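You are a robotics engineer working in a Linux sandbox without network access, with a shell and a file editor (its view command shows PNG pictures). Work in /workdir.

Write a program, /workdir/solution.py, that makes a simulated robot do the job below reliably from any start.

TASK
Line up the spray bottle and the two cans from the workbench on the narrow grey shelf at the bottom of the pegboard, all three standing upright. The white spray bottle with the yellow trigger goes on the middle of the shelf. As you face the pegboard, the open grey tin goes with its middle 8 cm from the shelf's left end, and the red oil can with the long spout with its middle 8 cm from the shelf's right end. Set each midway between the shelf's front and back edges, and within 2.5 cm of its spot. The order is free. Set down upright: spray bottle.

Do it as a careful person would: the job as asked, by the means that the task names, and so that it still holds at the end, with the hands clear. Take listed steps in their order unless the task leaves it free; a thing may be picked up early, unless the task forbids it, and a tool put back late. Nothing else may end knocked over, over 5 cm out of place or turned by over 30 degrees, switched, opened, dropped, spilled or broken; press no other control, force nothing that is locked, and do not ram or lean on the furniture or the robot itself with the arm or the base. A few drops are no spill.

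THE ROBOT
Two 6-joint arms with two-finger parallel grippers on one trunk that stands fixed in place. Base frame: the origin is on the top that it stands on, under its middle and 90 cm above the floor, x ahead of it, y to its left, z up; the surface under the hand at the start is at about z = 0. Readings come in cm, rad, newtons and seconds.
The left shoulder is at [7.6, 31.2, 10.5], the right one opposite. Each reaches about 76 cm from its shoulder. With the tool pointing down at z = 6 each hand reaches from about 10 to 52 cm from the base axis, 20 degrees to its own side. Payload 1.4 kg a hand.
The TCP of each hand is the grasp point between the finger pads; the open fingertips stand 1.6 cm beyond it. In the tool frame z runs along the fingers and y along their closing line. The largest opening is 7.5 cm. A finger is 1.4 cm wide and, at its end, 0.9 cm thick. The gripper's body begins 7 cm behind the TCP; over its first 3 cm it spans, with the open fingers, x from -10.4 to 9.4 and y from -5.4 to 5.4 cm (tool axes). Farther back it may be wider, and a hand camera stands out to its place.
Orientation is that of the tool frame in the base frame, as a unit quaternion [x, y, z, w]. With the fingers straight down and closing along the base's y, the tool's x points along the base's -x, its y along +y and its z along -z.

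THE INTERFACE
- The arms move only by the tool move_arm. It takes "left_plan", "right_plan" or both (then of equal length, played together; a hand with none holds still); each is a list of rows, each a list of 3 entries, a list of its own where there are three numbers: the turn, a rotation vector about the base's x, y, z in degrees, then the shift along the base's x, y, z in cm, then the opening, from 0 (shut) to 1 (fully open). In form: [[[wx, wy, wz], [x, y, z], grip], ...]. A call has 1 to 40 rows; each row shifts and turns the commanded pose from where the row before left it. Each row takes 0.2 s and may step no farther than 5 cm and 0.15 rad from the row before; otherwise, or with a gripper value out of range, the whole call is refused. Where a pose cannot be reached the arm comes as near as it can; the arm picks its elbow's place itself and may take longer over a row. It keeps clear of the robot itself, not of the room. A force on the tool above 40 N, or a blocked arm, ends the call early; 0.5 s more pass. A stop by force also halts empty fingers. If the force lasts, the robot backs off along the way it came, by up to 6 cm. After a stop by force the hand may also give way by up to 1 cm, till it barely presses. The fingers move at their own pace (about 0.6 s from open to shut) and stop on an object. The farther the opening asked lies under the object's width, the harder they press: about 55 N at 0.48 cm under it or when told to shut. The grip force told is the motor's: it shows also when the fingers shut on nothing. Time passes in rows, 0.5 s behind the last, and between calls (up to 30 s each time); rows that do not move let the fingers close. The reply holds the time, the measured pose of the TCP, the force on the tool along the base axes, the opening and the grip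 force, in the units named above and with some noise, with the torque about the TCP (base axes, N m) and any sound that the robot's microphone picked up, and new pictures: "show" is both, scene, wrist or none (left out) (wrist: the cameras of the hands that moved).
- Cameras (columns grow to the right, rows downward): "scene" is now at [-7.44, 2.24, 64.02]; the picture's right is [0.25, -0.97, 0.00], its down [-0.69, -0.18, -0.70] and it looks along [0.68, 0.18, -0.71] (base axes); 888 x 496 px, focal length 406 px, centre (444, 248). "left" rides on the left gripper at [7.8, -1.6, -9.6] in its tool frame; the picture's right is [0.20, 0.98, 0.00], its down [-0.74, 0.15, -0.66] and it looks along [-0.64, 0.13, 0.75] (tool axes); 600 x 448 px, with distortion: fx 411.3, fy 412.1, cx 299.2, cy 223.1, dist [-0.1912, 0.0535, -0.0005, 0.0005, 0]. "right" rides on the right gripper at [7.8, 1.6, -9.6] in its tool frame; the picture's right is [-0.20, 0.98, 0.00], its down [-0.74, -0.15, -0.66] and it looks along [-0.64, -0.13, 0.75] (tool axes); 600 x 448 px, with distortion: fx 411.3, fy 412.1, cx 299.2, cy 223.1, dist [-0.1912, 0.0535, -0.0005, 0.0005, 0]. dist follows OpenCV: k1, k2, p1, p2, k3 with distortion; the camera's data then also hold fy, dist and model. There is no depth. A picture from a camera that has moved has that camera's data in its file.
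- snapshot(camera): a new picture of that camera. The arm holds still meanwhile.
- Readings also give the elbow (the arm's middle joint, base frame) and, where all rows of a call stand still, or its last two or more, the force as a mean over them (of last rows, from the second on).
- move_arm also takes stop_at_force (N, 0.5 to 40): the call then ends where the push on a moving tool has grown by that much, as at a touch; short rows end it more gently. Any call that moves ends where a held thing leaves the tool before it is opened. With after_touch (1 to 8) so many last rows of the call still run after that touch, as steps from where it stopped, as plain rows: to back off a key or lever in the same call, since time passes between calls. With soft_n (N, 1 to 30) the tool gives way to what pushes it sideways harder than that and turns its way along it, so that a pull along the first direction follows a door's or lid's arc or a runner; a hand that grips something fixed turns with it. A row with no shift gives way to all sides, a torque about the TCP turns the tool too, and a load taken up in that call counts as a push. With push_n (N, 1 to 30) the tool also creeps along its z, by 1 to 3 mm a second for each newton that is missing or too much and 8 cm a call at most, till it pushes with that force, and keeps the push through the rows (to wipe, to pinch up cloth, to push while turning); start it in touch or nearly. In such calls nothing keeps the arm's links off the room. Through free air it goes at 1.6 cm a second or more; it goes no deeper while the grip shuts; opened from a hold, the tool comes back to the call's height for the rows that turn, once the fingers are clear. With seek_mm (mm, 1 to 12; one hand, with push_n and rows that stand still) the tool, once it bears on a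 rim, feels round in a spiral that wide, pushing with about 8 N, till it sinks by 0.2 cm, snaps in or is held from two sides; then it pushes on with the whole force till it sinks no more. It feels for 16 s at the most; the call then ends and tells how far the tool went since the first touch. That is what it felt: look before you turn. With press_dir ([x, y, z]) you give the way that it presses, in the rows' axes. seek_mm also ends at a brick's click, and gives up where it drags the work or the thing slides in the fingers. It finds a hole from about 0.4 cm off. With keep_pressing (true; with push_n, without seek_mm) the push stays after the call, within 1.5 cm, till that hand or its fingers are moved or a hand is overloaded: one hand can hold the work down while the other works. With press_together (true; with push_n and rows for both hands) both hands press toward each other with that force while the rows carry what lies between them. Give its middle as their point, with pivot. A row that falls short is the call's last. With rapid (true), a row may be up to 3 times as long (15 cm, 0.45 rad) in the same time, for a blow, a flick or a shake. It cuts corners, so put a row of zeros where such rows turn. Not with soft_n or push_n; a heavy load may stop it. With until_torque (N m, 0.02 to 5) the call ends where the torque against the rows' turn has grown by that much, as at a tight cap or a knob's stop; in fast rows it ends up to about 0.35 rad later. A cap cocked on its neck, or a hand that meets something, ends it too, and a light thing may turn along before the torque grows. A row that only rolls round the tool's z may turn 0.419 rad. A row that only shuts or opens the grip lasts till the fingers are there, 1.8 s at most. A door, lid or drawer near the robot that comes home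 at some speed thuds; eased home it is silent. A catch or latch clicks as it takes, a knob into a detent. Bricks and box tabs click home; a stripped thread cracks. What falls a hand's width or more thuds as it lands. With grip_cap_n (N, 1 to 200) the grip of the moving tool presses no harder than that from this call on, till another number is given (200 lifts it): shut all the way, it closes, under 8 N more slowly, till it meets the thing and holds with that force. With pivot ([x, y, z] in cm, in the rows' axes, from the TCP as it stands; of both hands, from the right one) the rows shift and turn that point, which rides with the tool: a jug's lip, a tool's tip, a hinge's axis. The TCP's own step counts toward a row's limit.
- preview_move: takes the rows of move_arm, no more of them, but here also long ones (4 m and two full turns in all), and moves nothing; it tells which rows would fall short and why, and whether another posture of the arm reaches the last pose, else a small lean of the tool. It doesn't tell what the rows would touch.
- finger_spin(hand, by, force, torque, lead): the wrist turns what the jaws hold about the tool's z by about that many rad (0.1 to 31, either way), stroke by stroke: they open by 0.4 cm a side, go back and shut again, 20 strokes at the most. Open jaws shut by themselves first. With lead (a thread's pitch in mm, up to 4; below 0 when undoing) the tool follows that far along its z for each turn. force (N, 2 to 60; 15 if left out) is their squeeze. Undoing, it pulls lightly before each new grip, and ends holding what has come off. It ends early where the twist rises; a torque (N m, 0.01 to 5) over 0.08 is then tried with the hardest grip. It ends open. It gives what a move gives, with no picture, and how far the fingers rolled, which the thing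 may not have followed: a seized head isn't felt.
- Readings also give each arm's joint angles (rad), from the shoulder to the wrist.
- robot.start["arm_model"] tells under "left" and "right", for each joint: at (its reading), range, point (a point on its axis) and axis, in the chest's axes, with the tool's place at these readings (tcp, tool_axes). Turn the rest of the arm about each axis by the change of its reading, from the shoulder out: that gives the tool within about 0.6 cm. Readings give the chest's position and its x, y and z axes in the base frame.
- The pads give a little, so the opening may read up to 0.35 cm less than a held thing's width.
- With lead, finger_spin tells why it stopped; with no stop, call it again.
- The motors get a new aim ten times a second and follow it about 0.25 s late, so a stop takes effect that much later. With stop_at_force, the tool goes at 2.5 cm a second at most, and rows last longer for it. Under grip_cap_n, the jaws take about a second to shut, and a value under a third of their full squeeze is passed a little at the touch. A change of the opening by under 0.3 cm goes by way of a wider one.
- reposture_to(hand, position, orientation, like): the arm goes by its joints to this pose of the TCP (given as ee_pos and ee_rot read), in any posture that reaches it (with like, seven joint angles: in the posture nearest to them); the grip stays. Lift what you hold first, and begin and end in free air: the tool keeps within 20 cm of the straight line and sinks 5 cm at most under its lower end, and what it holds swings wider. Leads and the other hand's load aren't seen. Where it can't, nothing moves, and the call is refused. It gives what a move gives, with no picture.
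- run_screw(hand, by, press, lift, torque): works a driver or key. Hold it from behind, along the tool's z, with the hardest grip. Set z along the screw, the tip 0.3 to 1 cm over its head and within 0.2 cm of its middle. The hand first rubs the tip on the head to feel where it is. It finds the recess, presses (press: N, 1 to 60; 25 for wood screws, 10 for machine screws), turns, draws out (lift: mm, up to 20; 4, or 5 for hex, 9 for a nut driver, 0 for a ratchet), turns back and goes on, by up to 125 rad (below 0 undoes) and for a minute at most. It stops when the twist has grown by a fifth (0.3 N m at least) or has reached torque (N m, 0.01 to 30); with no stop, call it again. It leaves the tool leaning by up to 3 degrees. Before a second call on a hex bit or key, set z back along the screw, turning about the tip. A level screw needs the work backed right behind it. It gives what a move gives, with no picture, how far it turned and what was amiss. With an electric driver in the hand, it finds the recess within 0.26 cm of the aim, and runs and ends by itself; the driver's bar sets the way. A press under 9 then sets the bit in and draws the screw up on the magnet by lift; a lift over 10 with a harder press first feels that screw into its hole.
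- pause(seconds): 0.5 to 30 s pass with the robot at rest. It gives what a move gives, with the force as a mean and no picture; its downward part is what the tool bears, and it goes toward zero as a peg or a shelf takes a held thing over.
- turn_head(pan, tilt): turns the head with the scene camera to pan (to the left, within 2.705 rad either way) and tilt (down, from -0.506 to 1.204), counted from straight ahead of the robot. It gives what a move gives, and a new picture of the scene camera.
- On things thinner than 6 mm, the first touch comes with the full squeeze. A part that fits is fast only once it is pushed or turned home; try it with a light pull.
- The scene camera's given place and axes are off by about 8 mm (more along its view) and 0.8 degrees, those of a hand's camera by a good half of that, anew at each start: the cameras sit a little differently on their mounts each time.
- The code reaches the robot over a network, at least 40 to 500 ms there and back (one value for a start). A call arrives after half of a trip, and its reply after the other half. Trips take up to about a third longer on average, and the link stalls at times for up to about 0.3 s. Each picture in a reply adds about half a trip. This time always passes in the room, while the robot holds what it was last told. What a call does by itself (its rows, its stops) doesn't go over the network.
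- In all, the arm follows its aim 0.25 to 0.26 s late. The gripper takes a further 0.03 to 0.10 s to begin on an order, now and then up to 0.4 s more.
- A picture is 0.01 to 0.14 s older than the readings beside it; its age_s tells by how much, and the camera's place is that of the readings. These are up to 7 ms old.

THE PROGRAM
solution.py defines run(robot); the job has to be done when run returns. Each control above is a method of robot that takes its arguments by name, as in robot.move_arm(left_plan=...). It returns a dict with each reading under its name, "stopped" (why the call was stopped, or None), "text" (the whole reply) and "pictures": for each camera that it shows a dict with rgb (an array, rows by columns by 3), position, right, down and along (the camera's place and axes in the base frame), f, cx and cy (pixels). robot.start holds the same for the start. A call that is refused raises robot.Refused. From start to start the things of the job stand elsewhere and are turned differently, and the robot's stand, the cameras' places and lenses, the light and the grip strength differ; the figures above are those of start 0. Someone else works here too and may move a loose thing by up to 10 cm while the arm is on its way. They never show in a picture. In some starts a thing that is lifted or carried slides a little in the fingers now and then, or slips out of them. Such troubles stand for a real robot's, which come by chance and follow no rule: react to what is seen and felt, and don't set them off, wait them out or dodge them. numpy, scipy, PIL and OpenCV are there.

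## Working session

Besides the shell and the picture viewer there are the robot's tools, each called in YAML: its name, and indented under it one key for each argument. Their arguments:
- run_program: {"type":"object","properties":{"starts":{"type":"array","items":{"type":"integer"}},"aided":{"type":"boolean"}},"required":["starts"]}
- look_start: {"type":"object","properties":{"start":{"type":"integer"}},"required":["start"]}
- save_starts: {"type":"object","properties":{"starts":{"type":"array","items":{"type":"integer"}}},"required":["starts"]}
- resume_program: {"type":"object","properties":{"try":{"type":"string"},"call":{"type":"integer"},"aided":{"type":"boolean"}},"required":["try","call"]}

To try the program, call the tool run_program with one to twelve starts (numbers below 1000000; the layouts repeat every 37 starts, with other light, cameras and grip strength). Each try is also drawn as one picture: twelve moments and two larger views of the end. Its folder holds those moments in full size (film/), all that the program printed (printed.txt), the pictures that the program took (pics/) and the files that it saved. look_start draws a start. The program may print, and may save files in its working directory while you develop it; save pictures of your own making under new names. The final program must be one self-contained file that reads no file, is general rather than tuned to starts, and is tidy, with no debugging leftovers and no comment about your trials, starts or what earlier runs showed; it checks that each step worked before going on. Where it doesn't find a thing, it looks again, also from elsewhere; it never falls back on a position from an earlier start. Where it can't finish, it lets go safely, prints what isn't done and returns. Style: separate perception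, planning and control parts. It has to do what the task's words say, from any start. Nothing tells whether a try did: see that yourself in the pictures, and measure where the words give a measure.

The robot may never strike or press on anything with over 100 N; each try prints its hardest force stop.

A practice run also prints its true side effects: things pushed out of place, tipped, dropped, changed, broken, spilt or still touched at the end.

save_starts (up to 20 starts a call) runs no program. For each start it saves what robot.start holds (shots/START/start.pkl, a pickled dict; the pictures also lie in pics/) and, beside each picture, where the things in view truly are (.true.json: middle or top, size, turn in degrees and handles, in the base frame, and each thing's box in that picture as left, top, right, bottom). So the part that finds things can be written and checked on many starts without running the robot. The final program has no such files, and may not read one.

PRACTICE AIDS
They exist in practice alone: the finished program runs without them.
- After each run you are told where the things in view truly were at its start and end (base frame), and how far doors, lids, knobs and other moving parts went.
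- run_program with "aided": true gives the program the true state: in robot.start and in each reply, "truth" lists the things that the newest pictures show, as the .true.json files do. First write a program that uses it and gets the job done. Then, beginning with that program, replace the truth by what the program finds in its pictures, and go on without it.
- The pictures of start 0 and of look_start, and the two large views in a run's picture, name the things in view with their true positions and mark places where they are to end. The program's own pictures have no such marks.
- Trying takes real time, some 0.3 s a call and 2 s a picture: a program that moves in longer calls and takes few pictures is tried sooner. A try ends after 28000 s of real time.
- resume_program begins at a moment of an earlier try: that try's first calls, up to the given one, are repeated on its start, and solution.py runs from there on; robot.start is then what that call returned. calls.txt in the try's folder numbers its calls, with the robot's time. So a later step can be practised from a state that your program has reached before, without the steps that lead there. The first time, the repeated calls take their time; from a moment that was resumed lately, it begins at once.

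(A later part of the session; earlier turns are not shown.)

```bash
cd /workdir; wc -l parts/*.py; cat mk.sh; cat parts/10_base.py
```

```text
  432 parts/10_base.py
  175 parts/20_see.py
  242 parts/22_fit.py
  245 parts/24_world.py
  477 parts/30_plan.py
   98 parts/40_hand.py
  253 parts/50_job.py
 1922 total
#!/bin/sh
cd /workdir; cat parts/*.py "$@" > solution.py; OMP_NUM_THREADS=1 python -c "import solution"; rm -rf __pycache__
"""Line up the tin, the spray bottle and the oil can on the pegboard's shelf.

The file has four parts: models (shapes and kinematics), perception, planning
and control.  Lengths are in cm and angles in rad.  Poses are 4 x 4 matrices in
the base frame.  The pegboard's grid of holes is the common reference of the
head camera and the hand camera.
"""
import copy
import itertools
from collections import namedtuple
from contextlib import suppress

import cv2
import numpy as np
from scipy.ndimage import distance_transform_edt
from scipy.optimize import least_squares
from scipy.sparse import csr_matrix
from scipy.sparse.csgraph import dijkstra
from scipy.spatial import cKDTree
from scipy.spatial.transform import Rotation

deg = np.radians
UP = np.array([0.0, 0.0, 1.0])


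# =============================================================================
# Models
# =============================================================================

def shift(offset):
    offset = np.asarray(offset, float)
    pose = np.tile(np.eye(4), offset.shape[:-1] + (1, 1))
    pose[..., :3, 3] = offset
    return pose


def turn(axis, angle):
    """Rotation about the x (0), y (1) or z (2) axis."""
    angle = np.asarray(angle, float)
    pose = np.tile(np.eye(4), angle.shape + (1, 1))
    a, b = (axis + 1) % 3, (axis + 2) % 3
    pose[..., a, a] = pose[..., b, b] = np.cos(angle)
    pose[..., b, a] = np.sin(angle)
    pose[..., a, b] = -pose[..., b, a]
    return pose


def rigid(rotation, position):
    pose = shift(position)
    pose[:3, :3] = rotation.as_matrix()
    return pose


def inverse(pose):
    back = shift(np.zeros(pose.shape[:-2] + (3,)))
    back[..., :3, :3] = np.swapaxes(pose[..., :3, :3], -1, -2)
    return back @ shift(-pose[..., :3, 3])


def apply(pose, points):
    return points @ np.swapaxes(pose[..., :3, :3], -1, -2) + pose[..., None, :3, 3]


def nudge(pose, step):
    """The pose shifted by step[:3] and turned about its origin by step[3:]."""
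    moved = pose.copy()
    moved[:3, :3] = Rotation.from_rotvec(step[3:]).as_matrix() @ pose[:3, :3]
    moved[:3, 3] += step[:3]
    return moved


def difference(pose, reference):
    """The step that nudges the reference onto the pose."""
    spin = Rotation.from_matrix(pose[:3, :3] @ reference[:3, :3].T)
    return np.r_[pose[:3, 3] - reference[:3, 3], spin.as_rotvec()]


def distance(pose, other):
    return np.linalg.norm(pose[..., :3, 3] - other[..., :3, 3], axis=-1)


def heading(pose):
    return np.arctan2(pose[..., 1, 0], pose[..., 0, 0])


def lean(pose):
    return np.arccos(np.clip(pose[..., 2, 2], -1, 1))


def wrap(angle):
    return (angle + np.pi) % (2 * np.pi) - np.pi


def unit(vectors):
    return vectors / np.maximum(np.linalg.norm(vectors, axis=-1, keepdims=True), 1e-9)


def tool_pose(coords):
    """Pose from x, y, z, heading, bank and pitch below the horizon."""
    coords = np.asarray(coords, float)
    return (shift(coords[..., :3]) @ turn(2, coords[..., 3]) @ turn(0, coords[..., 4])
            @ turn(1, coords[..., 5] + np.pi / 2))


def tool_coords(pose):
    level = (pose @ turn(1, -np.pi / 2))[..., :3, :3]
    return np.concatenate([pose[..., :3, 3], np.stack([
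        np.arctan2(-level[..., 0, 1], level[..., 1, 1]),
        np.arcsin(np.clip(level[..., 2, 1], -1, 1)),
        np.arctan2(-level[..., 2, 0], level[..., 2, 2])], -1)], -1)


# ---- The arm -----------------------------------------------------------------

FULL_OPENING = 7.5
WRIST_STIFFNESS = 1280.0    # N cm per rad

# Spheres (x, y, z, radius) that cover the links, each in its link's frame.
UPPER_ARM = np.array([[0, 0, z, 4.0] for z in (5, 10, 15, 20)]
                     + [[0, y, 26.4, 4.6] for y in (-2, 2)])
FOREARM = np.array([[-6.5, y, 4, 4.0] for y in (-2, 2)]
                   + [[-6, 0, z, 4.0] for z in (8.5, 12.5, 16.5, 20.5, 24.5)])
WRIST = np.array([[0, 0, 3.5, 4.0], [-4.5, 0, 7.2, 3.6], [-7.3, 0, 7.2, 3.6]])
PALM = np.array([[-4.4, 0, z, 3.3] for z in (-10.5, -13.5, -16.6)]
                + [[x, y, -7.9, 1.7] for x in (-7.7, -5.3, -2.9, -0.6)
                   for y in (-3.5, -1.2, 1.2, 3.5)])
HAND_CAMERA = np.array([[8.0, 1.7, -10.6, 1.8]]
                       + [[x, 0.2 * x, 0.2 * x - 12.3, 0.9] for x in (0.8, 2.5, 4.2, 5.9)])
# A finger's spheres (x, z, radius) lie against the plane of its pad.
FINGER = np.array([
    [0.4, 1.15, 0.5], [0.3, 0.3, 0.6], [-0.7, 0.2, 0.6], [0.2, -0.8, 0.7], [-1.0, -0.9, 0.7],
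    [-2.2, -0.8, 0.7], [0.0, -2.2, 0.9], [-1.7, -2.3, 0.9], [-3.5, -2.0, 0.9], [-0.2, -3.7, 1.15],
    [-2.6, -3.8, 1.15], [-5.2, -3.4, 1.15], [-0.3, -5.3, 1.3], [-2.6, -5.3, 1.3],
    [-4.9, -5.3, 1.3], [-7.1, -4.9, 1.3], [-9.1, -5.4, 1.3]])
# Cross-sections of a finger: z, its back and front x, and its thickness.
FINGER_SECTIONS = [(1.55, -0.5, 0.58, 0.27), (0.1, -1.76, 0.75, 0.4), (-1.3, -2.73, 0.83, 0.57),
                   (-5.0, -4.72, 0.96, 1.94), (-6.5, -6.2, 1.17, 1.94)]
FOOT_RADIUS = 5.5
# The robot keeps these points at the hand camera farther from the arm's foot than their size asks for.
GUARDED, GUARD_HEIGHT, GUARD_RADIUS = np.linspace([6.5, -1.4, 0], [11.2, -1.8, -10.3], 5), 6.1, 8.7
HEAD_POST, POST_RADIUS = np.array([[0, 0, 0], [-6.5, 0, 65.0]]), 3.5


def finger_spheres(opening):
    x, z, radius = FINGER.T
    return np.vstack([np.c_[x, side * (opening / 2 + radius), z, radius] for side in (-1, 1)])


class Arm:
    """Kinematics of one arm.  Its joint angles are zero with the arm straight up."""

    JOINTS = [0, 1, 3, 4, 5, 6]
    STRAIGHT = np.array([0, 0, 0, 0, np.pi / 2, 0])

    def __init__(self, start, side):
        self.side = side
        model = start["arm_model"][side]
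        at, axes, points, ranges = (np.array(model[key], float)[self.JOINTS]
                                    for key in ("at", "axis", "point", "range"))
        mirror = np.sign(axes[0, 2])
        self.signs = np.array([mirror, 1, 1, 1, mirror, mirror])
        self.limits = np.sort(self.signs * (ranges.T - self.STRAIGHT), axis=0)
        pose, places = shift(start["chest position"]), []
        for angle, axis, point in zip(self.STRAIGHT - at, unit(axes), points):
            places.append(apply(pose, point)[0])
            pose = pose @ rigid(Rotation.from_rotvec(angle * axis), point) @ shift(-point)
        foot, shoulder, elbow, wrist, cross, roll = places
        self.foot = foot * [1, 1, 0]
        cross = np.r_[roll[:2], cross[2]]
        chain = [self.foot, shoulder, elbow, wrist, cross, apply(pose, np.array(model["tcp"]))[0]]
        self.links = np.diff(chain, axis=0) * [1, 0, 1]
        self.palm = np.vstack([PALM, HAND_CAMERA * [1, mirror, 1, 1]])
        # The true arm differs from the read one by a shift of its foot and by joint offsets.
        self.error = np.zeros(9)

    def read_joints(self, reading):
        angles = np.array(reading[self.side + "_joint angles"])[self.JOINTS]
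        return self.signs * (angles - self.STRAIGHT)

    def read_pose(self, reading):
        return rigid(Rotation.from_quat(reading[self.side + "_ee_rot"]),
                     reading[self.side + "_ee_pos"])

    def frames(self, joints):
        """Frames of upper arm, forearm, wrist and tool."""
        q = np.moveaxis(joints, -1, 0)
        upper = shift(self.foot) @ turn(2, q[0]) @ shift(self.links[0]) @ turn(1, q[1])
        fore = upper @ shift(self.links[1]) @ turn(1, q[2])
        wrist = fore @ shift(self.links[2]) @ turn(1, q[3])
        tool = wrist @ shift(self.links[3]) @ turn(0, q[4]) @ turn(2, q[5]) @ shift(self.links[4])
        return upper, fore, wrist, tool

    def solve(self, pose):
        """Joint angles for tool poses, and whether the arm is long enough."""
        cross = (pose @ shift(-self.links[4]))[..., :3, 3] - self.foot
        swing = np.arctan2(cross[..., 1], cross[..., 0])
        local = turn(2, -swing) @ pose
        dip = np.arctan2(local[..., 0, 2], local[..., 2, 2]) % (2 * np.pi)
        out = (np.hypot(cross[..., 0], cross[..., 1]) - self.links[0, 0]
               - self.links[3, 2] * np.sin(dip))
        high = cross[..., 2] - self.links[0, 2] - self.links[3, 2] * np.cos(dip)
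        upper, fore = np.linalg.norm(self.links[1:3], axis=1)
        cosine = (out ** 2 + high ** 2 - upper ** 2 - fore ** 2) / (2 * upper * fore)
        bend = np.arccos(np.clip(cosine, -1, 1))
        shoulder = (np.arctan2(out, high)
                    - np.arctan2(fore * np.sin(bend), upper + fore * np.cos(bend)))
        elbow = bend - np.arctan2(self.links[2, 0], self.links[2, 2])
        joints = np.stack([swing, shoulder, elbow, dip - shoulder - elbow,
                           -np.arcsin(np.clip(local[..., 1, 2], -1, 1)),
                           np.arctan2(local[..., 1, 0], local[..., 1, 1])], -1)
        return joints, np.abs(cosine) < np.cos(0.25)

    def true_frames(self, joints, error=None):
        error = self.error if error is None else error
        return [shift(error[:3]) @ frame for frame in self.frames(joints + error[3:])]

    def true_pose(self, read_pose, error=None):
        return self.true_frames(self.solve(read_pose)[0], error)[-1]

    def joints_for(self, pose):
        """Joint readings that put the tool truly at the poses, and their slack to the limits."""
        joints, reached = self.solve(shift(-self.error[:3]) @ pose)
        joints = joints - self.error[3:]
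        slack = np.minimum(joints - self.limits[0], self.limits[1] - joints).min(-1)
        return joints, np.where(reached, slack, -1.0)

    def sag(self, joints, weight):
        """How far the soft joints of the wrist give under a weight in the hand."""
        _, _, wrist, tool = self.frames(joints)
        lever, give = tool[..., :3, 3] - wrist[..., :3, 3], np.zeros(joints.shape)
        give[..., 3] = np.cross(lever, wrist[..., :3, 1])[..., 2]
        give[..., 4] = np.cross(lever - self.links[3, 2] * wrist[..., :3, 2], wrist[..., :3, 0])[..., 2]
        return give * weight / WRIST_STIFFNESS

    def hand_spheres(self, opening):
        return np.vstack([self.palm, finger_spheres(opening)])

    def spheres(self, joints, opening):
        """Centres and radii of the spheres that cover the arm; the hand's come last."""
        parts = UPPER_ARM, FOREARM, WRIST, self.hand_spheres(opening)
        centres = [apply(frame, part[:, :3]) for frame, part in zip(self.true_frames(joints), parts)]
        return np.concatenate(centres, -2), np.concatenate([part[:, 3] for part in parts])

    def pieces(self, reading):
        """The spheres that cover the arm at a reading, in groups with a convex outline."""
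        centres, radii = self.spheres(self.read_joints(reading), reading[self.side + "_grip_width"])
        ends = np.cumsum([len(UPPER_ARM), len(FOREARM), len(WRIST), 3, len(PALM) - 3,
                          len(HAND_CAMERA), len(FINGER)])
        foot = self.foot + np.outer([2, self.links[0, 2]], UP), np.full(2, FOOT_RADIUS - 1)
        return list(zip(np.split(centres, ends), np.split(radii, ends))) + [foot]


# ---- The pegboard and what is fixed around it ----------------------------------
# Board frame: on the bench under the middle of the board's face, x into the board.

HOLE_PITCH = 2.54
HOLE_COLUMNS, HOLE_ROWS = 32, 24
FIRST_HOLE = np.array([-15.5 * HOLE_PITCH, 16.28])
SHELF_LENGTH, SHELF_DEPTH, SHELF_TOP, LIP_TOP = 48.0, 9.8, 25.8, 27.2
BENCH_LEFT_END = 13.0

# Boxes as (x from, x to, y from, y to, z from, z to).
SHELF = np.array([[-SHELF_DEPTH, 0, -SHELF_LENGTH / 2, SHELF_LENGTH / 2, 25.0, SHELF_TOP],
                  [-SHELF_DEPTH, 0.2 - SHELF_DEPTH, -SHELF_LENGTH / 2, SHELF_LENGTH / 2, 25.0, LIP_TOP]])
SUPPORTS = np.vstack([SHELF, [[0, 100, -40, 40, 15, 77],                # board
                              [1, 100, -200, 200, 0, 200]]])            # wall
FITTINGS = np.array([[-8.5, 0, 11.1, 11.7, 44.5, 47.1],                 # lower hooks
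                     [-8.5, 0, -11.7, -11.1, 44.5, 47.1],
                     [-8.5, 0, 29.5, 34.0, 44.0, 47.1],
                     [-8.5, 0, -34.0, -29.5, 44.0, 47.1],
                     [-10.5, 0, -34.0, 34.0, 64.0, 68.0],               # upper hooks
                     [-2.6, -1.2, -18.1, -14.9, 48.4, 66.0],            # spanner
                     [-6.0, 0, 26.0, 38.0, 55.0, 68.0],                 # roll of tape
                     [-22.0, 1, -200, -44.0, 50.0, 60.0],               # wall shelf
                     [-19.5, -1.5, -78.5, -55.5, 0, 2.2]])              # bench scale


def on_shelf(pose):
    return pose[..., 2, 3] > SHELF_TOP / 2


def standing(pose):
    return lean(pose) < deg(45)


def surface_under(poses):
    """The places on the shelf or the bench under poses."""
    places = poses[..., :3, 3].copy()
    places[..., 2] = SHELF_TOP * on_shelf(poses)
    return shift(places)


def stood_up(pose):
    """The pose made upright on the shelf or the bench."""
    return surface_under(pose) @ turn(2, heading(pose))


def box_distance(points, boxes, limit):
    """Distance of each point from the nearest box, up to a limit; negative inside."""
    points = np.ascontiguousarray(np.moveaxis(points, -1, 0), np.float32)
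    flat = points.reshape(3, -1)
    near = ((boxes[:, 0::2] < flat.max(1) + limit) & (boxes[:, 1::2] > flat.min(1) - limit)).all(1)
    nearest = np.full(points.shape[1:], limit, np.float32)
    for box in boxes[near].astype(np.float32):
        x, y, z = (np.maximum(box[2 * k] - points[k], points[k] - box[2 * k + 1]) for k in range(3))
        outside = np.sqrt(np.maximum(x, 0) ** 2 + np.maximum(y, 0) ** 2 + np.maximum(z, 0) ** 2)
        nearest = np.minimum(nearest, outside + np.minimum(np.maximum(np.maximum(x, y), z), 0))
    return nearest


# ---- The things ----------------------------------------------------------------
# A thing's frame lies in the middle of its foot.  It is made of convex parts, and
# a part is a stack of closed rings of points.

Part = namedtuple("Part", "colour rings")


def loft(colour, profile, count=32):
    """Part from rows of z, the half axes of an oval, and how much it bulges toward a rectangle."""
    angles = np.linspace(0, 2 * np.pi, count, endpoint=False)
    return Part(colour, np.array([
        np.c_[np.c_[a * np.cos(angles), b * np.sin(angles)] * (1 + bulge * np.sin(2 * angles[:, None]) ** 2),
              np.full(count, z)] for z, a, b, bulge in profile]))


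def lathe(colour, profile, count=32):
    """Part from rows of z and radius."""
    return loft(colour, [(z, radius, radius, 0) for z, radius in profile], count)


def slab(colour, outline, width):
    """Part from an outline in x and z, and a width in y."""
    x, z = np.array(outline, float).T
    return Part(colour, np.array([np.c_[x, np.full(len(x), y), z] for y in (-width / 2, width / 2)]))


def tube(colour, path):
    """Parts along rows of x, z and radius."""
    path = np.array(path, float)
    along = unit(np.gradient(path[:, :2], axis=0))
    angles = np.linspace(0, 2 * np.pi, 8, endpoint=False)
    rings = np.array([np.c_[x + r * dz * np.cos(angles), r * np.sin(angles), z - r * dx * np.cos(angles)]
                      for (x, z, r), (dx, dz) in zip(path, along)])
    return [Part(colour, rings[k:k + 2]) for k in range(len(path) - 1)]


def finger_parts(opening):
    fingers = np.array([[[(x, side * (opening / 2 + y), z)
                          for x, y in ((back, 0), (front, 0), (front, thickness), (back, thickness))]
                         for z, back, front, thickness in FINGER_SECTIONS] for side in (-1, 1)])
    return [Part("dark", rings[k:k + 2]) for rings in fingers for k in range(len(rings) - 1)]


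def box_corners(box):
    return np.array(list(itertools.product(box[0:2], box[2:4], box[4:6])), float)


def thin_out(points, spacing):
    return points[np.unique(np.round(points / spacing), axis=0, return_index=True)[1]]


def skin(rings, open_top):
    """Points that cover a part's surface closely."""
    def subdivide(rows):
        counts = np.ceil(np.linalg.norm(np.diff(rows, axis=0), axis=-1).max(-1) / 0.2).astype(int)
        return np.concatenate([np.linspace(a, b, n + 1) for a, b, n in zip(rows, rows[1:], counts)])

    middles = np.broadcast_to(rings.mean(1, keepdims=True), rings.shape)
    sheet = subdivide(np.concatenate([middles[:1], rings] + ([] if open_top else [middles[-1:]])))
    sheet = np.swapaxes(sheet, 0, 1)
    return subdivide(np.concatenate([sheet, sheet[:1]])).reshape(-1, 3)


class Thing:
    """A thing of the job: its spot along the shelf, weight, centre of mass, shape and ways to lie."""

    CELL, REACH = 0.4, 9.0

    def __init__(self, name, spot, weight, balance, rolls, parts, open_top=False):
        self.name, self.spot, self.weight, self.parts = name, spot, weight, parts
        self.points = thin_out(np.vstack([skin(part.rings, open_top) for part in parts
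                                          if len(part.rings) > 1]), 0.25)
        self.outline = thin_out(self.points, 1.8)
        self.height = self.points[:, 2].max()
        self.middle = self.height / 2 * UP
        self.corner = self.points.min(0) - self.REACH
        free = np.ones(self.cells(self.points.max(0) + self.REACH) + 1, bool)
        free[tuple(self.cells(self.points).T)] = False
        self.field = distance_transform_edt(free, self.CELL).astype(np.float32)
        self.lying = np.array([self.on_side(deg(roll), balance) for roll in rolls])

    def lowered(self, poses):
        """The poses, moved up or down till the thing just touches z = 0."""
        return shift(-apply(poses, self.points)[..., 2].min(-1)[..., None] * UP) @ poses

    def on_side(self, roll, balance):
        """How the thing comes to lie with its middle over the origin, at a roll about its axis."""
        poses = self.lowered(turn(1, deg(np.arange(80, 125))) @ turn(2, roll))
        pose = poses[np.argmin(apply(poses, [balance * UP])[:, 0, 2])]
        return shift(-apply(pose, self.middle)[0] * [1, 1, 0]) @ pose

    def cells(self, points):
        return np.rint((points - self.corner) / self.CELL).astype(int)

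    def gap(self, points):
        """Distance of points, given in the thing's frame, from its surface."""
        cells = np.moveaxis(self.cells(points), -1, 0)
        return self.field.flat[np.ravel_multi_index(cells, self.field.shape, mode="clip")]


END_SPOT = SHELF_LENGTH / 2 - 8.0
TIN = Thing("grey tin", END_SPOT, 1.0, 2.5, [0], [
    lathe("grey", [(0, 4.28), (6.05, 4.25)], 48),
    lathe("hollow", [(6.05, 4.25)], 48)], open_top=True)
BOTTLE = Thing("spray bottle", 0.0, 5.3, 8.3, [0, 90, 180, 270], [
    loft("white", [(0, 3.8, 2.25, 0.08), (0.5, 4.0, 2.62, 0.08), (7.6, 4.0, 2.62, 0.08), (8.8, 3.8, 2.35, 0.08),
                   (11.0, 2.4, 1.9, 0.04), (13.4, 1.47, 1.47, 0)]),
    lathe("white", [(13.4, 1.35), (15.95, 1.35)]),
    lathe("yellow", [(15.95, 1.6), (18.0, 1.6)]),
    lathe("yellow", [(18.0, 1.05), (19.2, 1.05)]),
    slab("white", [(-4.35, 20.35), (-0.9, 19.2), (3.65, 19.2), (3.0, 21.4), (2.3, 21.85), (-4.35, 22.3)], 2.3),
    slab("white", [(1.45, 19.2), (3.25, 18.1), (4.0, 18.3), (3.65, 19.2)], 2.3),
    slab("yellow", [(-5.65, 20.55), (-4.4, 20.55), (-4.4, 22.0), (-5.65, 22.0)], 1.47),
    slab("yellow", [(-4.05, 19.9), (-4.55, 17.6), (-3.95, 17.6), (-3.45, 19.8)], 1.25),
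    slab("yellow", [(-4.55, 17.6), (-4.3, 15.5), (-3.85, 15.5), (-3.95, 17.6)], 1.25)])
OIL_CAN = Thing("oil can", -END_SPOT, 0.9, 2.8, range(0, 360, 60), [
    lathe("red", [(0, 3.83), (0.3, 3.88), (1.2, 3.8), (2.2, 3.62), (3.2, 3.3), (4.0, 3.0), (4.7, 2.5),
                  (5.3, 1.98), (6.05, 0.92)]),
    lathe("steel", [(6.05, 1.18), (6.8, 1.18)], 16),
    *tube("steel", [(0, 6.8, 0.27), (0, 11.0, 0.27), (0.15, 13.5, 0.23), (0.85, 15.7, 0.2),
                    (2.1, 17.5, 0.18), (3.9, 18.7, 0.13)])])
THINGS = (TIN, BOTTLE, OIL_CAN)
```

```bash
cd /workdir; cat parts/30_plan.py
```

```text
# =============================================================================
# Planning
# =============================================================================

APPROACH = 6.0          # straight way of the hand to and from a thing
DRAG_HEIGHT = 0.3       # a thing that lies is lifted no more, so that the bench bears its foot
AMPLE = 4.5             # clearance beyond which more is worth nothing
LEAST_BITE = 1.2        # a thing that could slide less far before it falls is gripped anew
JOINT_SLACK = 0.09
BODY_MARGIN = 1.2       # the robot keeps its hand this much farther from itself than from touching
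COST_LIMITS = 130, 170, 450     # what a way may cost, by the most moves that were thought of
LOOKOUTS = [(26, 45, 33, 8, 42), (22, 0, 45, 42, 0)]
METRIC = np.array([1, 1, 1, 18, 18, 18.0])          # cm of way that each tool coordinate is worth
JOINT_METRIC = np.array([35, 40, 35, 25, 22, 18.0])  # the same for each joint
ROUTE_STEP = 1.2

# A hold is a way to grip a thing: tool poses in the thing's frame with their costs, the width that
# is gripped, the hand's opening on the bench and on the shelf, and whether it is good for a high lift.
Hold = namedtuple("Hold", "thing grasps costs width wide narrow firm")
Transfer = namedtuple("Transfer", "cost thing hold grasp target")


def under_pads(points):
    """Which points, given in the tool frame, lie between the fingers' inner faces."""
    x, z = points[..., 0], points[..., 2]
    return (z < 1.6) & (z > -6.2) & (x < 0.9) & (x > 0.8 * (z - 1.6) - 0.2)


def room_around(thing, tools, spheres):
    """Least gap between a thing and a set of the hand's spheres, at tool poses in the thing's frame."""
    return (thing.gap(apply(tools, spheres[:, :3])) - spheres[:, 3]).min(-1)


def secure(thing, grip):
    """Whether a thing would still lie between the pads if it slid down a little."""
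    points = apply(inverse(shift(LEAST_BITE * UP) @ grip), thing.points)
    return (under_pads(points) & (np.abs(points[:, 1]) < 1.7)).any()


def sound_hold(thing, wide, narrow, widest, candidates, firm=True):
    """Of rows of cost and tool coordinates, those that fit round the thing and close on it evenly.

    Each is also tried with the hand rolled over, which serves for a thing that lies.
    """
    candidates = np.array(candidates)
    poses = np.concatenate([tool_pose(candidates[:, 1:]) @ turn(2, roll) for roll in (0, np.pi)])
    room = room_around(thing, poses, np.vstack([PALM, HAND_CAMERA]))
    fits = (room > 0.7) & (room_around(thing, poses, finger_spheres(wide)) > 0.35)
    kept = []
    for pose, cost in zip(poses[fits], (np.tile(candidates[:, 0], 2) + 6 * np.maximum(0, 2 - room))[fits]):
        points = apply(inverse(pose), thing.points)
        across = points[under_pads(points) & (np.abs(points[:, 1]) < wide / 2), 1]
        if len(across) and np.ptp(across) < widest and abs(across.max() + across.min()) < 0.6:
            kept.append((pose, cost, np.ptp(across)))
    grasps, costs, widths = map(np.array, zip(*kept))
    return Hold(thing, grasps, costs, widths.max(), wide, narrow, firm)


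def tin_holds():
    """The wall is pinched from above the rim, the deeper the better."""
    candidates = []
    for course, side, depth, pitch in itertools.product(
            deg(np.arange(0, 360, 15)), (-1, 1), (0.7, 1.2, 1.7), deg([27, 30, 33, 36, 39, 42, 45, 60])):
        # The pads cross the rim this far ahead of the TCP and behind it; the wall is held midway.
        ahead = 1.55 * np.cos(pitch) + 0.5 * np.sin(pitch)
        behind = (depth + 0.8 / np.cos(pitch)) / np.tan(pitch)
        place = apply(turn(2, course), np.array([(behind - ahead) / 2, 4.0 * side, TIN.height - depth]))[0]
        candidates.append([20 * max(0, deg(45) - pitch) + 7 * (1.7 - depth), *place, course, 0, pitch])
    return [sound_hold(TIN, 4.2, 3.2, 1.3, candidates)]


def bottle_holds():
    """The neck is held under the collar, which bars a slide, or else the head; the trigger stays free."""
    def neck(cost, height, courses, pitches):
        return [[cost + 0.2 * abs(pitch + 10) + 10 * abs(np.sin(2 * course)), -0.7 * np.cos(course),
                 -0.7 * np.sin(course), height, course, 0, deg(pitch)]
                for course, pitch in itertools.product(deg(courses), pitches)]

    lengthwise = neck(0, 14.2, [-8, 0, 8, 160, 180, 200], (-20, -15, -10, -7, -4, 0, 10))
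    crosswise = neck(50, 14.3, [-120, -105, -90, -75, -60, 60, 75, 90, 105, 120, 180], range(-30, 40, 10))
    head = [[cost + 0.1 * abs(pitch - 15), x, 0, 21.0, course, 0, deg(pitch)]
            for (cost, x), course, pitch in itertools.product(
                ((30, -0.8), (34, 0.4)), (0, np.pi), (-10, 0, 10, 20, 30, 45, 60))]
    return [sound_hold(BOTTLE, FULL_OPENING, 6.0, 3.0, lengthwise + head),
            sound_hold(BOTTLE, 4.4, 4.4, 3.4, crosswise, firm=False)]


def oil_can_holds():
    """The straight part of the spout is pinched."""
    return [sound_hold(OIL_CAN, 6.5, 3.2, 0.9, [
        [2 * (z - 9.5) + 0.1 * abs(pitch - 20), 0, 0, z, course, 0, deg(pitch)]
        for course, z, pitch in itertools.product(
            deg(np.arange(0, 360, 15)), (9.5, 10.5, 11.5), (10, 15, 20, 30, 45))])]


HOLDS = {TIN: tin_holds(), BOTTLE: bottle_holds(), OIL_CAN: oil_can_holds()}


def segment_distance(points, a, b):
    along, offset = (b - a)[..., None, :], points - a[..., None, :]
    share = np.clip(np.einsum("...k,...k", offset, along) / (along ** 2).sum(-1), 0, 1)
    offset = offset - share[..., None] * along
    return np.sqrt(np.einsum("...k,...k", offset, offset))


class Space:
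    """The room that the arm has, with one thing left out as the one it handles.

    The hand keeps above the floor, which is the bench unless it is raised.
    """

    def __init__(self, world, opening, handled=None, floor=0.0):
        self.arm, self.opening, self.handled, self.floor = world.arm, opening, handled, floor
        self.to_board = inverse(world.board)
        self.things = [(thing, inverse(pose)) for thing, pose in world.poses.items()
                       if thing is not handled]
        idle = apply(self.to_board, world.idle_spheres[:, :3])
        radii = world.idle_spheres[:, 3:]
        self.obstacles = np.vstack([FITTINGS, np.c_[(idle - radii).min(0), (idle + radii).max(0)].ravel()])
        self.solids = np.vstack([SUPPORTS, self.obstacles])

    def surroundings(self, centres, radii, boxes):
        gaps = box_distance(apply(self.to_board, centres), boxes, np.max(radii) + AMPLE + 1)
        gaps = np.minimum(gaps, segment_distance(centres, *HEAD_POST) - POST_RADIUS)
        for thing, frame in self.things:
            gaps = np.minimum(gaps, thing.gap(apply(frame, centres)))
        return (gaps - radii).min(-1)

    def own_body(self, centres, radii, upper_arm):
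        foot = segment_distance(centres, self.arm.foot, self.arm.foot + self.arm.links[0, 2] * UP)
        upper = segment_distance(centres, upper_arm[:, 0], upper_arm[:, -2:].mean(1))
        return (np.minimum(foot - FOOT_RADIUS, upper - UPPER_ARM[:, 3].max()) - radii).min(-1)

    def clearance(self, tools, loads=None, resting=False):
        """Least gap at each tool pose, with the handled thing at the poses in loads."""
        joints, slack = self.arm.joints_for(tools)
        gaps = np.full(len(tools), -10.0)
        able = slack > -0.02
        if not able.any():
            return gaps
        centres, radii = self.arm.spheres(joints[able], self.opening)
        upper_arm, hand = centres[:, :len(UPPER_ARM)], len(UPPER_ARM) + len(FOREARM) + len(WRIST)
        lowest = centres[..., 2] - radii
        least = [self.surroundings(centres, radii, self.solids),
                 self.own_body(centres[:, hand:], radii[hand:] + BODY_MARGIN, upper_arm),
                 segment_distance(apply(tools[able], GUARDED), self.arm.foot,
                                  self.arm.foot + GUARD_HEIGHT * UP).min(-1) - GUARD_RADIUS,
                 1.5 * lowest.min(-1), 1.5 * (lowest[:, hand:].min(-1) - self.floor), 0.5 + 30 * slack[able]]
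        if loads is not None:
            points = apply(loads[able], self.handled.outline)
            least += [self.surroundings(points, 0.1, self.obstacles if resting else self.solids),
                      self.own_body(points, 0.1, upper_arm)]
            least += [] if resting else [points[..., 2].min(-1)]
        gaps[able] = np.min(least, axis=0)
        return gaps

    def exposure(self, loads):
        """How far the handled thing is carried near the bench's end, beyond it, or over other things."""
        middles = apply(loads, self.handled.middle)[:, 0]
        total = np.clip(apply(self.to_board, middles)[:, 1] - (BENCH_LEFT_END - 8), 0, 8)
        for _, frame in self.things:
            if not on_shelf(inverse(frame)):
                total += np.clip(10 - np.linalg.norm(apply(frame, middles)[:, :2], axis=1), 0, 5)
        return total


def opening_at(hold, rest):
    """How far the hand is open beside a thing; there is less room on the shelf."""
    return hold.narrow if on_shelf(rest) else hold.wide


def raised(world, rests):
    """Where a thing is carried just above its resting pose: over the lip, or low under the shelf."""
    cramped = (inverse(world.board) @ rests)[..., 0, 3] > -SHELF_DEPTH - 5
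    lift = np.where(on_shelf(rests), LIP_TOP - SHELF_TOP + 2.2, np.where(cramped, 0.9, 2.5))
    return shift(np.where(standing(rests), lift, DRAG_HEIGHT)[..., None] * UP) @ rests


def hovering(world, rest):
    """Where a thing is aimed for the last time before it is lowered."""
    lift = LIP_TOP - SHELF_TOP + 0.7 if on_shelf(rest) else 0.9 if standing(rest) else DRAG_HEIGHT
    return shift(lift * UP) @ rest


def standing_off(world, rest):
    """Where the free carrying of a thing begins or ends; at the shelf that is in front of the lip."""
    return shift(-SHELF_DEPTH * on_shelf(rest) * world.board[:3, 0]) @ raised(world, rest)


def crowding(gap):
    return (AMPLE / np.clip(gap, 0.1, AMPLE)) ** 2


def best_entries(space, rests, tools):
    """The poses from which the open hand best comes straight to the tool poses, and their costs."""
    entries = np.stack([tools @ shift(-APPROACH * UP), shift(0.8 * APPROACH * UP) @ tools])
    hand, costs = space.arm.hand_spheres(space.opening), []
    for entry, surcharge in zip(entries, (0, 6)):
        gap = space.clearance(entry)
        left = gap > 0.8
        way = inverse(rests[left]) @ np.linspace(tools[left], entry[left], 5)
        cost = np.where(left, 0.5 * crowding(gap) + surcharge, np.inf)
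        cost[left] += 300 * np.maximum(0, 0.3 - room_around(space.handled, way, hand).min(0))
        costs.append(cost)
    return entries[np.argmin(costs, axis=0), np.arange(len(tools))], np.min(costs, axis=0)


def access_cost(world, hold, rests, grasps, there=False):
    """Cost of taking or leaving a thing at each resting pose with each grasp.

    The thing needs room of its own only if it is not there already.
    """
    thing = hold.thing
    space = Space(world, opening_at(hold, rests[0]), thing)
    shape = len(rests), len(grasps)
    in_board = on_shelf(rests) & (not there) & (apply(space.to_board @ rests, thing.outline)[..., 0].max(-1) > 0.3)
    rests, grasps = np.repeat(rests, shape[1], axis=0), np.tile(grasps, (shape[0], 1, 1))
    tools, lifted = rests @ grasps, raised(world, rests)
    joints, slack = world.arm.joints_for(np.stack([tools, lifted @ grasps]))
    slack = slack.min(0)
    rolled_over = np.maximum(0, tools[:, 2, 0]) ** 2 + tools[:, 2, 1] ** 2
    cost = 30 * np.maximum(0, 0.2 - slack) + 5 * (joints[0, :, 4:] ** 2).sum(-1) + 100 * rolled_over
    for tried in world.vain_grasps:
        cost += 20 * ((distance(tools, tried) < 2) & (lean(inverse(tried) @ tools) < deg(12)))
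    gap = np.where(np.repeat(~in_board, shape[1]) & (slack > JOINT_SLACK), AMPLE, 0.0)
    left = gap > 0.8
    gap[left] = space.clearance(tools[left])
    left = gap > 0.8
    gap[left] = np.minimum(gap[left], space.clearance((lifted @ grasps)[left], None if there else lifted[left], True))
    left = gap > 0.8
    cost[left] += crowding(gap[left]) + best_entries(space, rests[left], tools[left])[1]
    return np.where(left, cost, np.inf).reshape(shape)


def shelf_spot(world, thing):
    return world.board @ shift([0.1 - SHELF_DEPTH / 2, thing.spot, SHELF_TOP])


def spot_under(pose):
    """The place on the shelf or the bench under a pose, as a choice of one spot."""
    return surface_under(pose[None])


def bench_spots(world):
    """Places on the open bench, at a handy distance from the arm."""
    x, y = np.meshgrid(np.arange(-28, -13, 3.5), np.arange(-36, BENCH_LEFT_END - 6, 4))
    spots = surface_under(world.board @ shift(np.c_[x.ravel(), y.ravel(), 0 * x.ravel()]))
    out = distance(spots, shift(world.arm.foot))
    return spots[(out > 28) & (out < 46)]


def turned(spots, stance, step):
    """The stance at each of the spots, turned every way."""
    return (spots[:, None] @ turn(2, deg(np.arange(0, 360, step))) @ stance).reshape(-1, 4, 4)


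class Targets:
    """Poses in which a thing may be left, each with the cost of the rest of its way."""

    def __init__(self, world, thing, poses, costs):
        best = np.argsort(costs)[:min(np.isfinite(costs).sum(), 300)]
        self.world, self.thing, self.poses, self.costs = world, thing, poses[best], costs[best]
        self.firm_only = on_shelf(poses[0])
        self.holds = [hold for hold in HOLDS[thing] if hold.firm or not self.firm_only]

    def leaving(self, hold, grasps):
        """For each grasp, the best target and its cost."""
        count = max(24, 12000 // len(grasps))
        costs = access_cost(self.world, hold, self.poses[:count], grasps) + self.costs[:count, None]
        return self.poses[np.argmin(costs, axis=0)], costs.min(0)

    def best_transfer(self, pose):
        transfers = []
        for hold in self.holds:
            take = access_cost(self.world, hold, pose[None], hold.grasps, there=True)[0] + hold.costs
            usable = np.isfinite(take)
            if usable.any() and len(self.poses):
                targets, costs = self.leaving(hold, hold.grasps[usable])
                transfers += [Transfer(cost, self.thing, hold, grasp, target) for cost, grasp, target
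                              in zip(take[usable] + costs, hold.grasps[usable], targets)]
        return min(transfers, key=lambda transfer: transfer.cost, default=None)

    def onward_costs(self, poses):
        """The cost of the way from each of the poses to the best target."""
        totals = [np.full(len(poses), np.inf)]
        for hold in self.holds if len(self.poses) else []:
            leave = self.leaving(hold, hold.grasps)[1] + hold.costs
            best = np.argsort(leave)[:40]
            totals.append((access_cost(self.world, hold, poses, hold.grasps[best]) + leave[best]).min(1))
        return np.min(totals, axis=0)


def transfers(world, thing):
    """The best next move of a thing on its way to the shelf: straight there, then with ever more stopovers.

    At a stopover it stands on the bench, or still lies there, but turned a handier way.
    """
    pose = world.poses[thing]
    goals = turned(shelf_spot(world, thing)[None], np.eye(4), 15)
    targets = Targets(world, thing, goals, np.zeros(len(goals)))
    yield targets.best_transfer(pose) if standing(pose) else None
    below = shift(apply(pose, thing.middle)[0] * [1, 1, 0])
    spots = bench_spots(world)
    spots = spots[np.argsort(distance(spots, below))[:24]]
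    lying = thing.lying[np.argmax(thing.lying[:, 2, :3] @ pose[2, :3])]
    for stance in (np.eye(4), np.eye(4) if standing(pose) else lying):
        stops = turned(spots, stance, 30)
        costs = targets.onward_costs(stops) + 0.3 * distance(stops, pose) + 3 * Space(world, 0, thing).exposure(stops)
        targets = Targets(world, thing, stops, costs)
        yield targets.best_transfer(pose)


def choose_transfer(world, things):
    """The best next move of any of the things; stopovers are thought of only where they are needed."""
    options = []
    for limit, *more in zip(COST_LIMITS, *(transfers(world, thing) for thing in things)):
        options += filter(None, more)
        if any(option.cost < limit for option in options):
            return min(options, key=lambda option: option.cost)
    return None


def plan_rest(world, hold, grip, spots, stance, wanted):
    """How best to set down a thing at one of the spots, in a stance and with the tool near a wanted pose.

    The grip is the tool's pose in the thing's frame.  Where the wrist cannot
    hold the thing level, it comes down with a slight tilt.
    """
    tilts = deg(np.arange(-12, 13, 3))
    ahead = turn(2, -tool_coords(stance @ grip)[3]) @ shift(-stance[:3, 3]) @ stance
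    rests = np.concatenate([turned(spots, tilted, 5) for tilted in hold.thing.lowered(turn(1, tilts) @ ahead)])
    tools = rests @ grip
    costs = (access_cost(world, hold, rests, grip[None])[:, 0] + 100 * np.abs(tilts).repeat(len(rests) // len(tilts))
             + 40 * np.abs(wrap(tool_coords(tools)[:, 3] - tool_coords(wanted)[3])) + distance(tools, wanted))
    return rests[np.argmin(costs)] if np.isfinite(costs.min()) else None


def plan_delivery(world, transfer, grip):
    """Where to set down a held thing: at its target if the grip allows that, else on the bench.

    Gives the resting pose and the stance that it comes near to, or None.
    """
    thing, target, pose = transfer.thing, transfer.target, world.poses[transfer.thing]
    wanted, spots = target @ transfer.grasp, bench_spots(world)
    if pose[2, 3] < 4:
        spots = np.concatenate([spots, spot_under(pose)])
    choices = [(spots, stance, pose @ grip if on_shelf(target) else wanted)
               for stance in (np.eye(4), world.settled(thing, pose))]
    risky = on_shelf(target) and pose[2, 3] < SHELF_TOP and not secure(thing, grip)
    choices.insert(len(choices) if risky else 0, (spot_under(target), target, wanted))
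    for spots, stance, wanted in choices:
        rest = plan_rest(world, transfer.hold, grip, spots, stance, wanted)
        if rest is not None:
            return rest, stance
    return None, None


def in_place(world, thing):
    if thing not in world.poses:
        return False
    pose = world.poses[thing]
    return distance(pose, shelf_spot(world, thing)) < 1.7 and lean(pose) < deg(5)


def look_poses(world):
    """Poses beside the things, from which the hand camera sees the board's lower left corner."""
    corner = apply(world.board, on_board(hole_place(HOLE_COLUMNS, 0)))[0]
    coords = []
    for out, swing, z, squint, pitch in LOOKOUTS:
        place = world.arm.foot + [out * np.cos(deg(swing)), out * np.sin(deg(swing)), z]
        x, y, _ = corner - place
        coords.append([*place, np.arctan2(y, x) - deg(squint), 0, deg(pitch)])
    return tool_pose(coords)


def plan_rise(space, start, floor):
    """Tool poses on a way straight up till the hand is above a floor; None if it is barred."""
    across, hand = unit(np.cross(start[:3, 3] - space.arm.foot, UP)), space.arm.hand_spheres(space.opening)
    way = [start]
    while (apply(way[-1], hand[:, :3])[:, 2] - hand[:, 3]).min() < floor + 2:
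        # The wrist tips no more than its limit asks for.
        steps = np.array([nudge(way[-1], np.r_[1.5 * UP, tip * across]) for tip in deg(np.arange(15))])
        way.append(steps[np.argmax(np.minimum(space.arm.joints_for(steps)[1], 0.1))])
    gaps = space.clearance(np.array(way))
    return way if gaps.min() > min(1.0, gaps[0] - 0.5) else None


def line(a, b):
    return np.linspace(a, b, int(np.linalg.norm(b - a) / ROUTE_STEP) + 2)


def cheapest_path(ends, samples, count, weights):
    """The best way between two points by way of some of the samples.  An edge is checked once it is wanted."""
    weight = weights(samples)
    good = np.flatnonzero(np.isfinite(weight))[:count]
    nodes, weight = np.vstack([ends, samples[good]]), np.r_[weights(ends), weight[good]]
    length = np.linalg.norm(nodes[:, None] - nodes, axis=-1)
    near = length <= np.sort(length, axis=1)[:, min(24, len(nodes) - 1), None]
    near[0, 1] = True
    a, b = np.nonzero(np.triu(near | near.T, 1))
    cost = length[a, b] * np.minimum(weight[a], weight[b]) + 1.0
    edge = {pair: k for k, pair in enumerate(zip(a, b))}
    checked = set()
    for _ in range(150):
        total, previous = dijkstra(csr_matrix((cost, (a, b)), length.shape), False, 1, True)
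        if not np.isfinite(total[0]):
            return None
        path = [0]
        while path[-1] != 1:
            path.append(previous[path[-1]])
        fresh = {edge[min(pair), max(pair)] for pair in zip(path, path[1:])} - checked
        if not fresh:
            return nodes[path]
        lines = [line(nodes[a[k]], nodes[b[k]]) for k in fresh]
        for k, values in zip(fresh, np.split(weights(np.vstack(lines)), np.cumsum(list(map(len, lines))))):
            cost[k] = (length[a[k], b[k]] + 1e-6) * values.mean() + 1.0
        checked |= fresh
    return None


def find_path(ends, freedom, weights):
    """A way of little weight between two points, which strays from the line only in the free coordinates."""
    rng = np.random.default_rng(0)

    def scatter(path, count, spreads):
        share = np.clip(rng.uniform(-0.2, 1.2, count), 0, 1) * (len(path) - 1)
        base = np.stack([np.interp(share, np.arange(len(path)), column) for column in path.T], -1)
        return base + rng.choice(spreads, (count, 1)) * rng.normal(size=base.shape) * freedom

    if weights(np.linspace(*ends, 60)).mean() < 1.3:
        return ends
    for count in (250, 600):
        path = cheapest_path(ends, scatter(ends, 6 * count, (2.0, 5.0, 9.0, 14.0)), count, weights)
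        if path is not None:
            smoother = cheapest_path(ends, np.vstack([path[1:-1], scatter(path, 150, (0.0, 1.0, 2.5))]), 80, weights)
            return path if smoother is None else smoother
    return None


def dragging(thing, tools, load):
    """The tool poses, lowered so that the load stays down on the bench for as long as it leans far."""
    lowest = apply(tools @ load, thing.points[::8])[..., 2].min(-1)
    height = np.maximum(DRAG_HEIGHT, lowest * ramp(lean(tools @ load), deg(45), deg(20)))
    return shift((height - lowest)[:, None] * UP) @ tools


def plan_route(space, start, goal, load=None):
    """Tool poses on a roomy way between two poses; load is the held thing in the tool frame.

    The way is sought in tool coordinates, which keep a load level, and failing that in joint angles.
    """
    arm, ends = space.arm, np.stack([start, goal])
    drags = load is not None and not standing(start @ load)

    def gaps(tools):
        return space.clearance(tools, None if load is None else tools @ load, resting=drags)

    least = min(1.2, gaps(ends).min() - 0.3)

    def weights(tools):
        gap = gaps(tools)
        weight = crowding(np.maximum(gap, 1.0)) * (1 + 2 * np.maximum(0, 1 - gap))
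        if load is not None:
            weight = weight + space.exposure(tools @ load)
        return np.where(gap > least, weight, np.inf)

    def by_way_of(coords, metric, freedom, poses_at):
        def tools(points):
            return dragging(space.handled, poses_at(points / metric), load) if drags else poses_at(points / metric)

        path = find_path(coords * metric, freedom, lambda points: weights(tools(points)))
        return [] if path is None else list(tools(np.vstack([line(a, b)[1:] for a, b in zip(path, path[1:])])))

    return (by_way_of(tool_coords(ends), METRIC, [1, 1, 1, 1, 0, load is None or drags], tool_pose)
            or by_way_of(arm.joints_for(ends)[0], JOINT_METRIC, 1, lambda joints: arm.true_frames(joints)[-1]))
```

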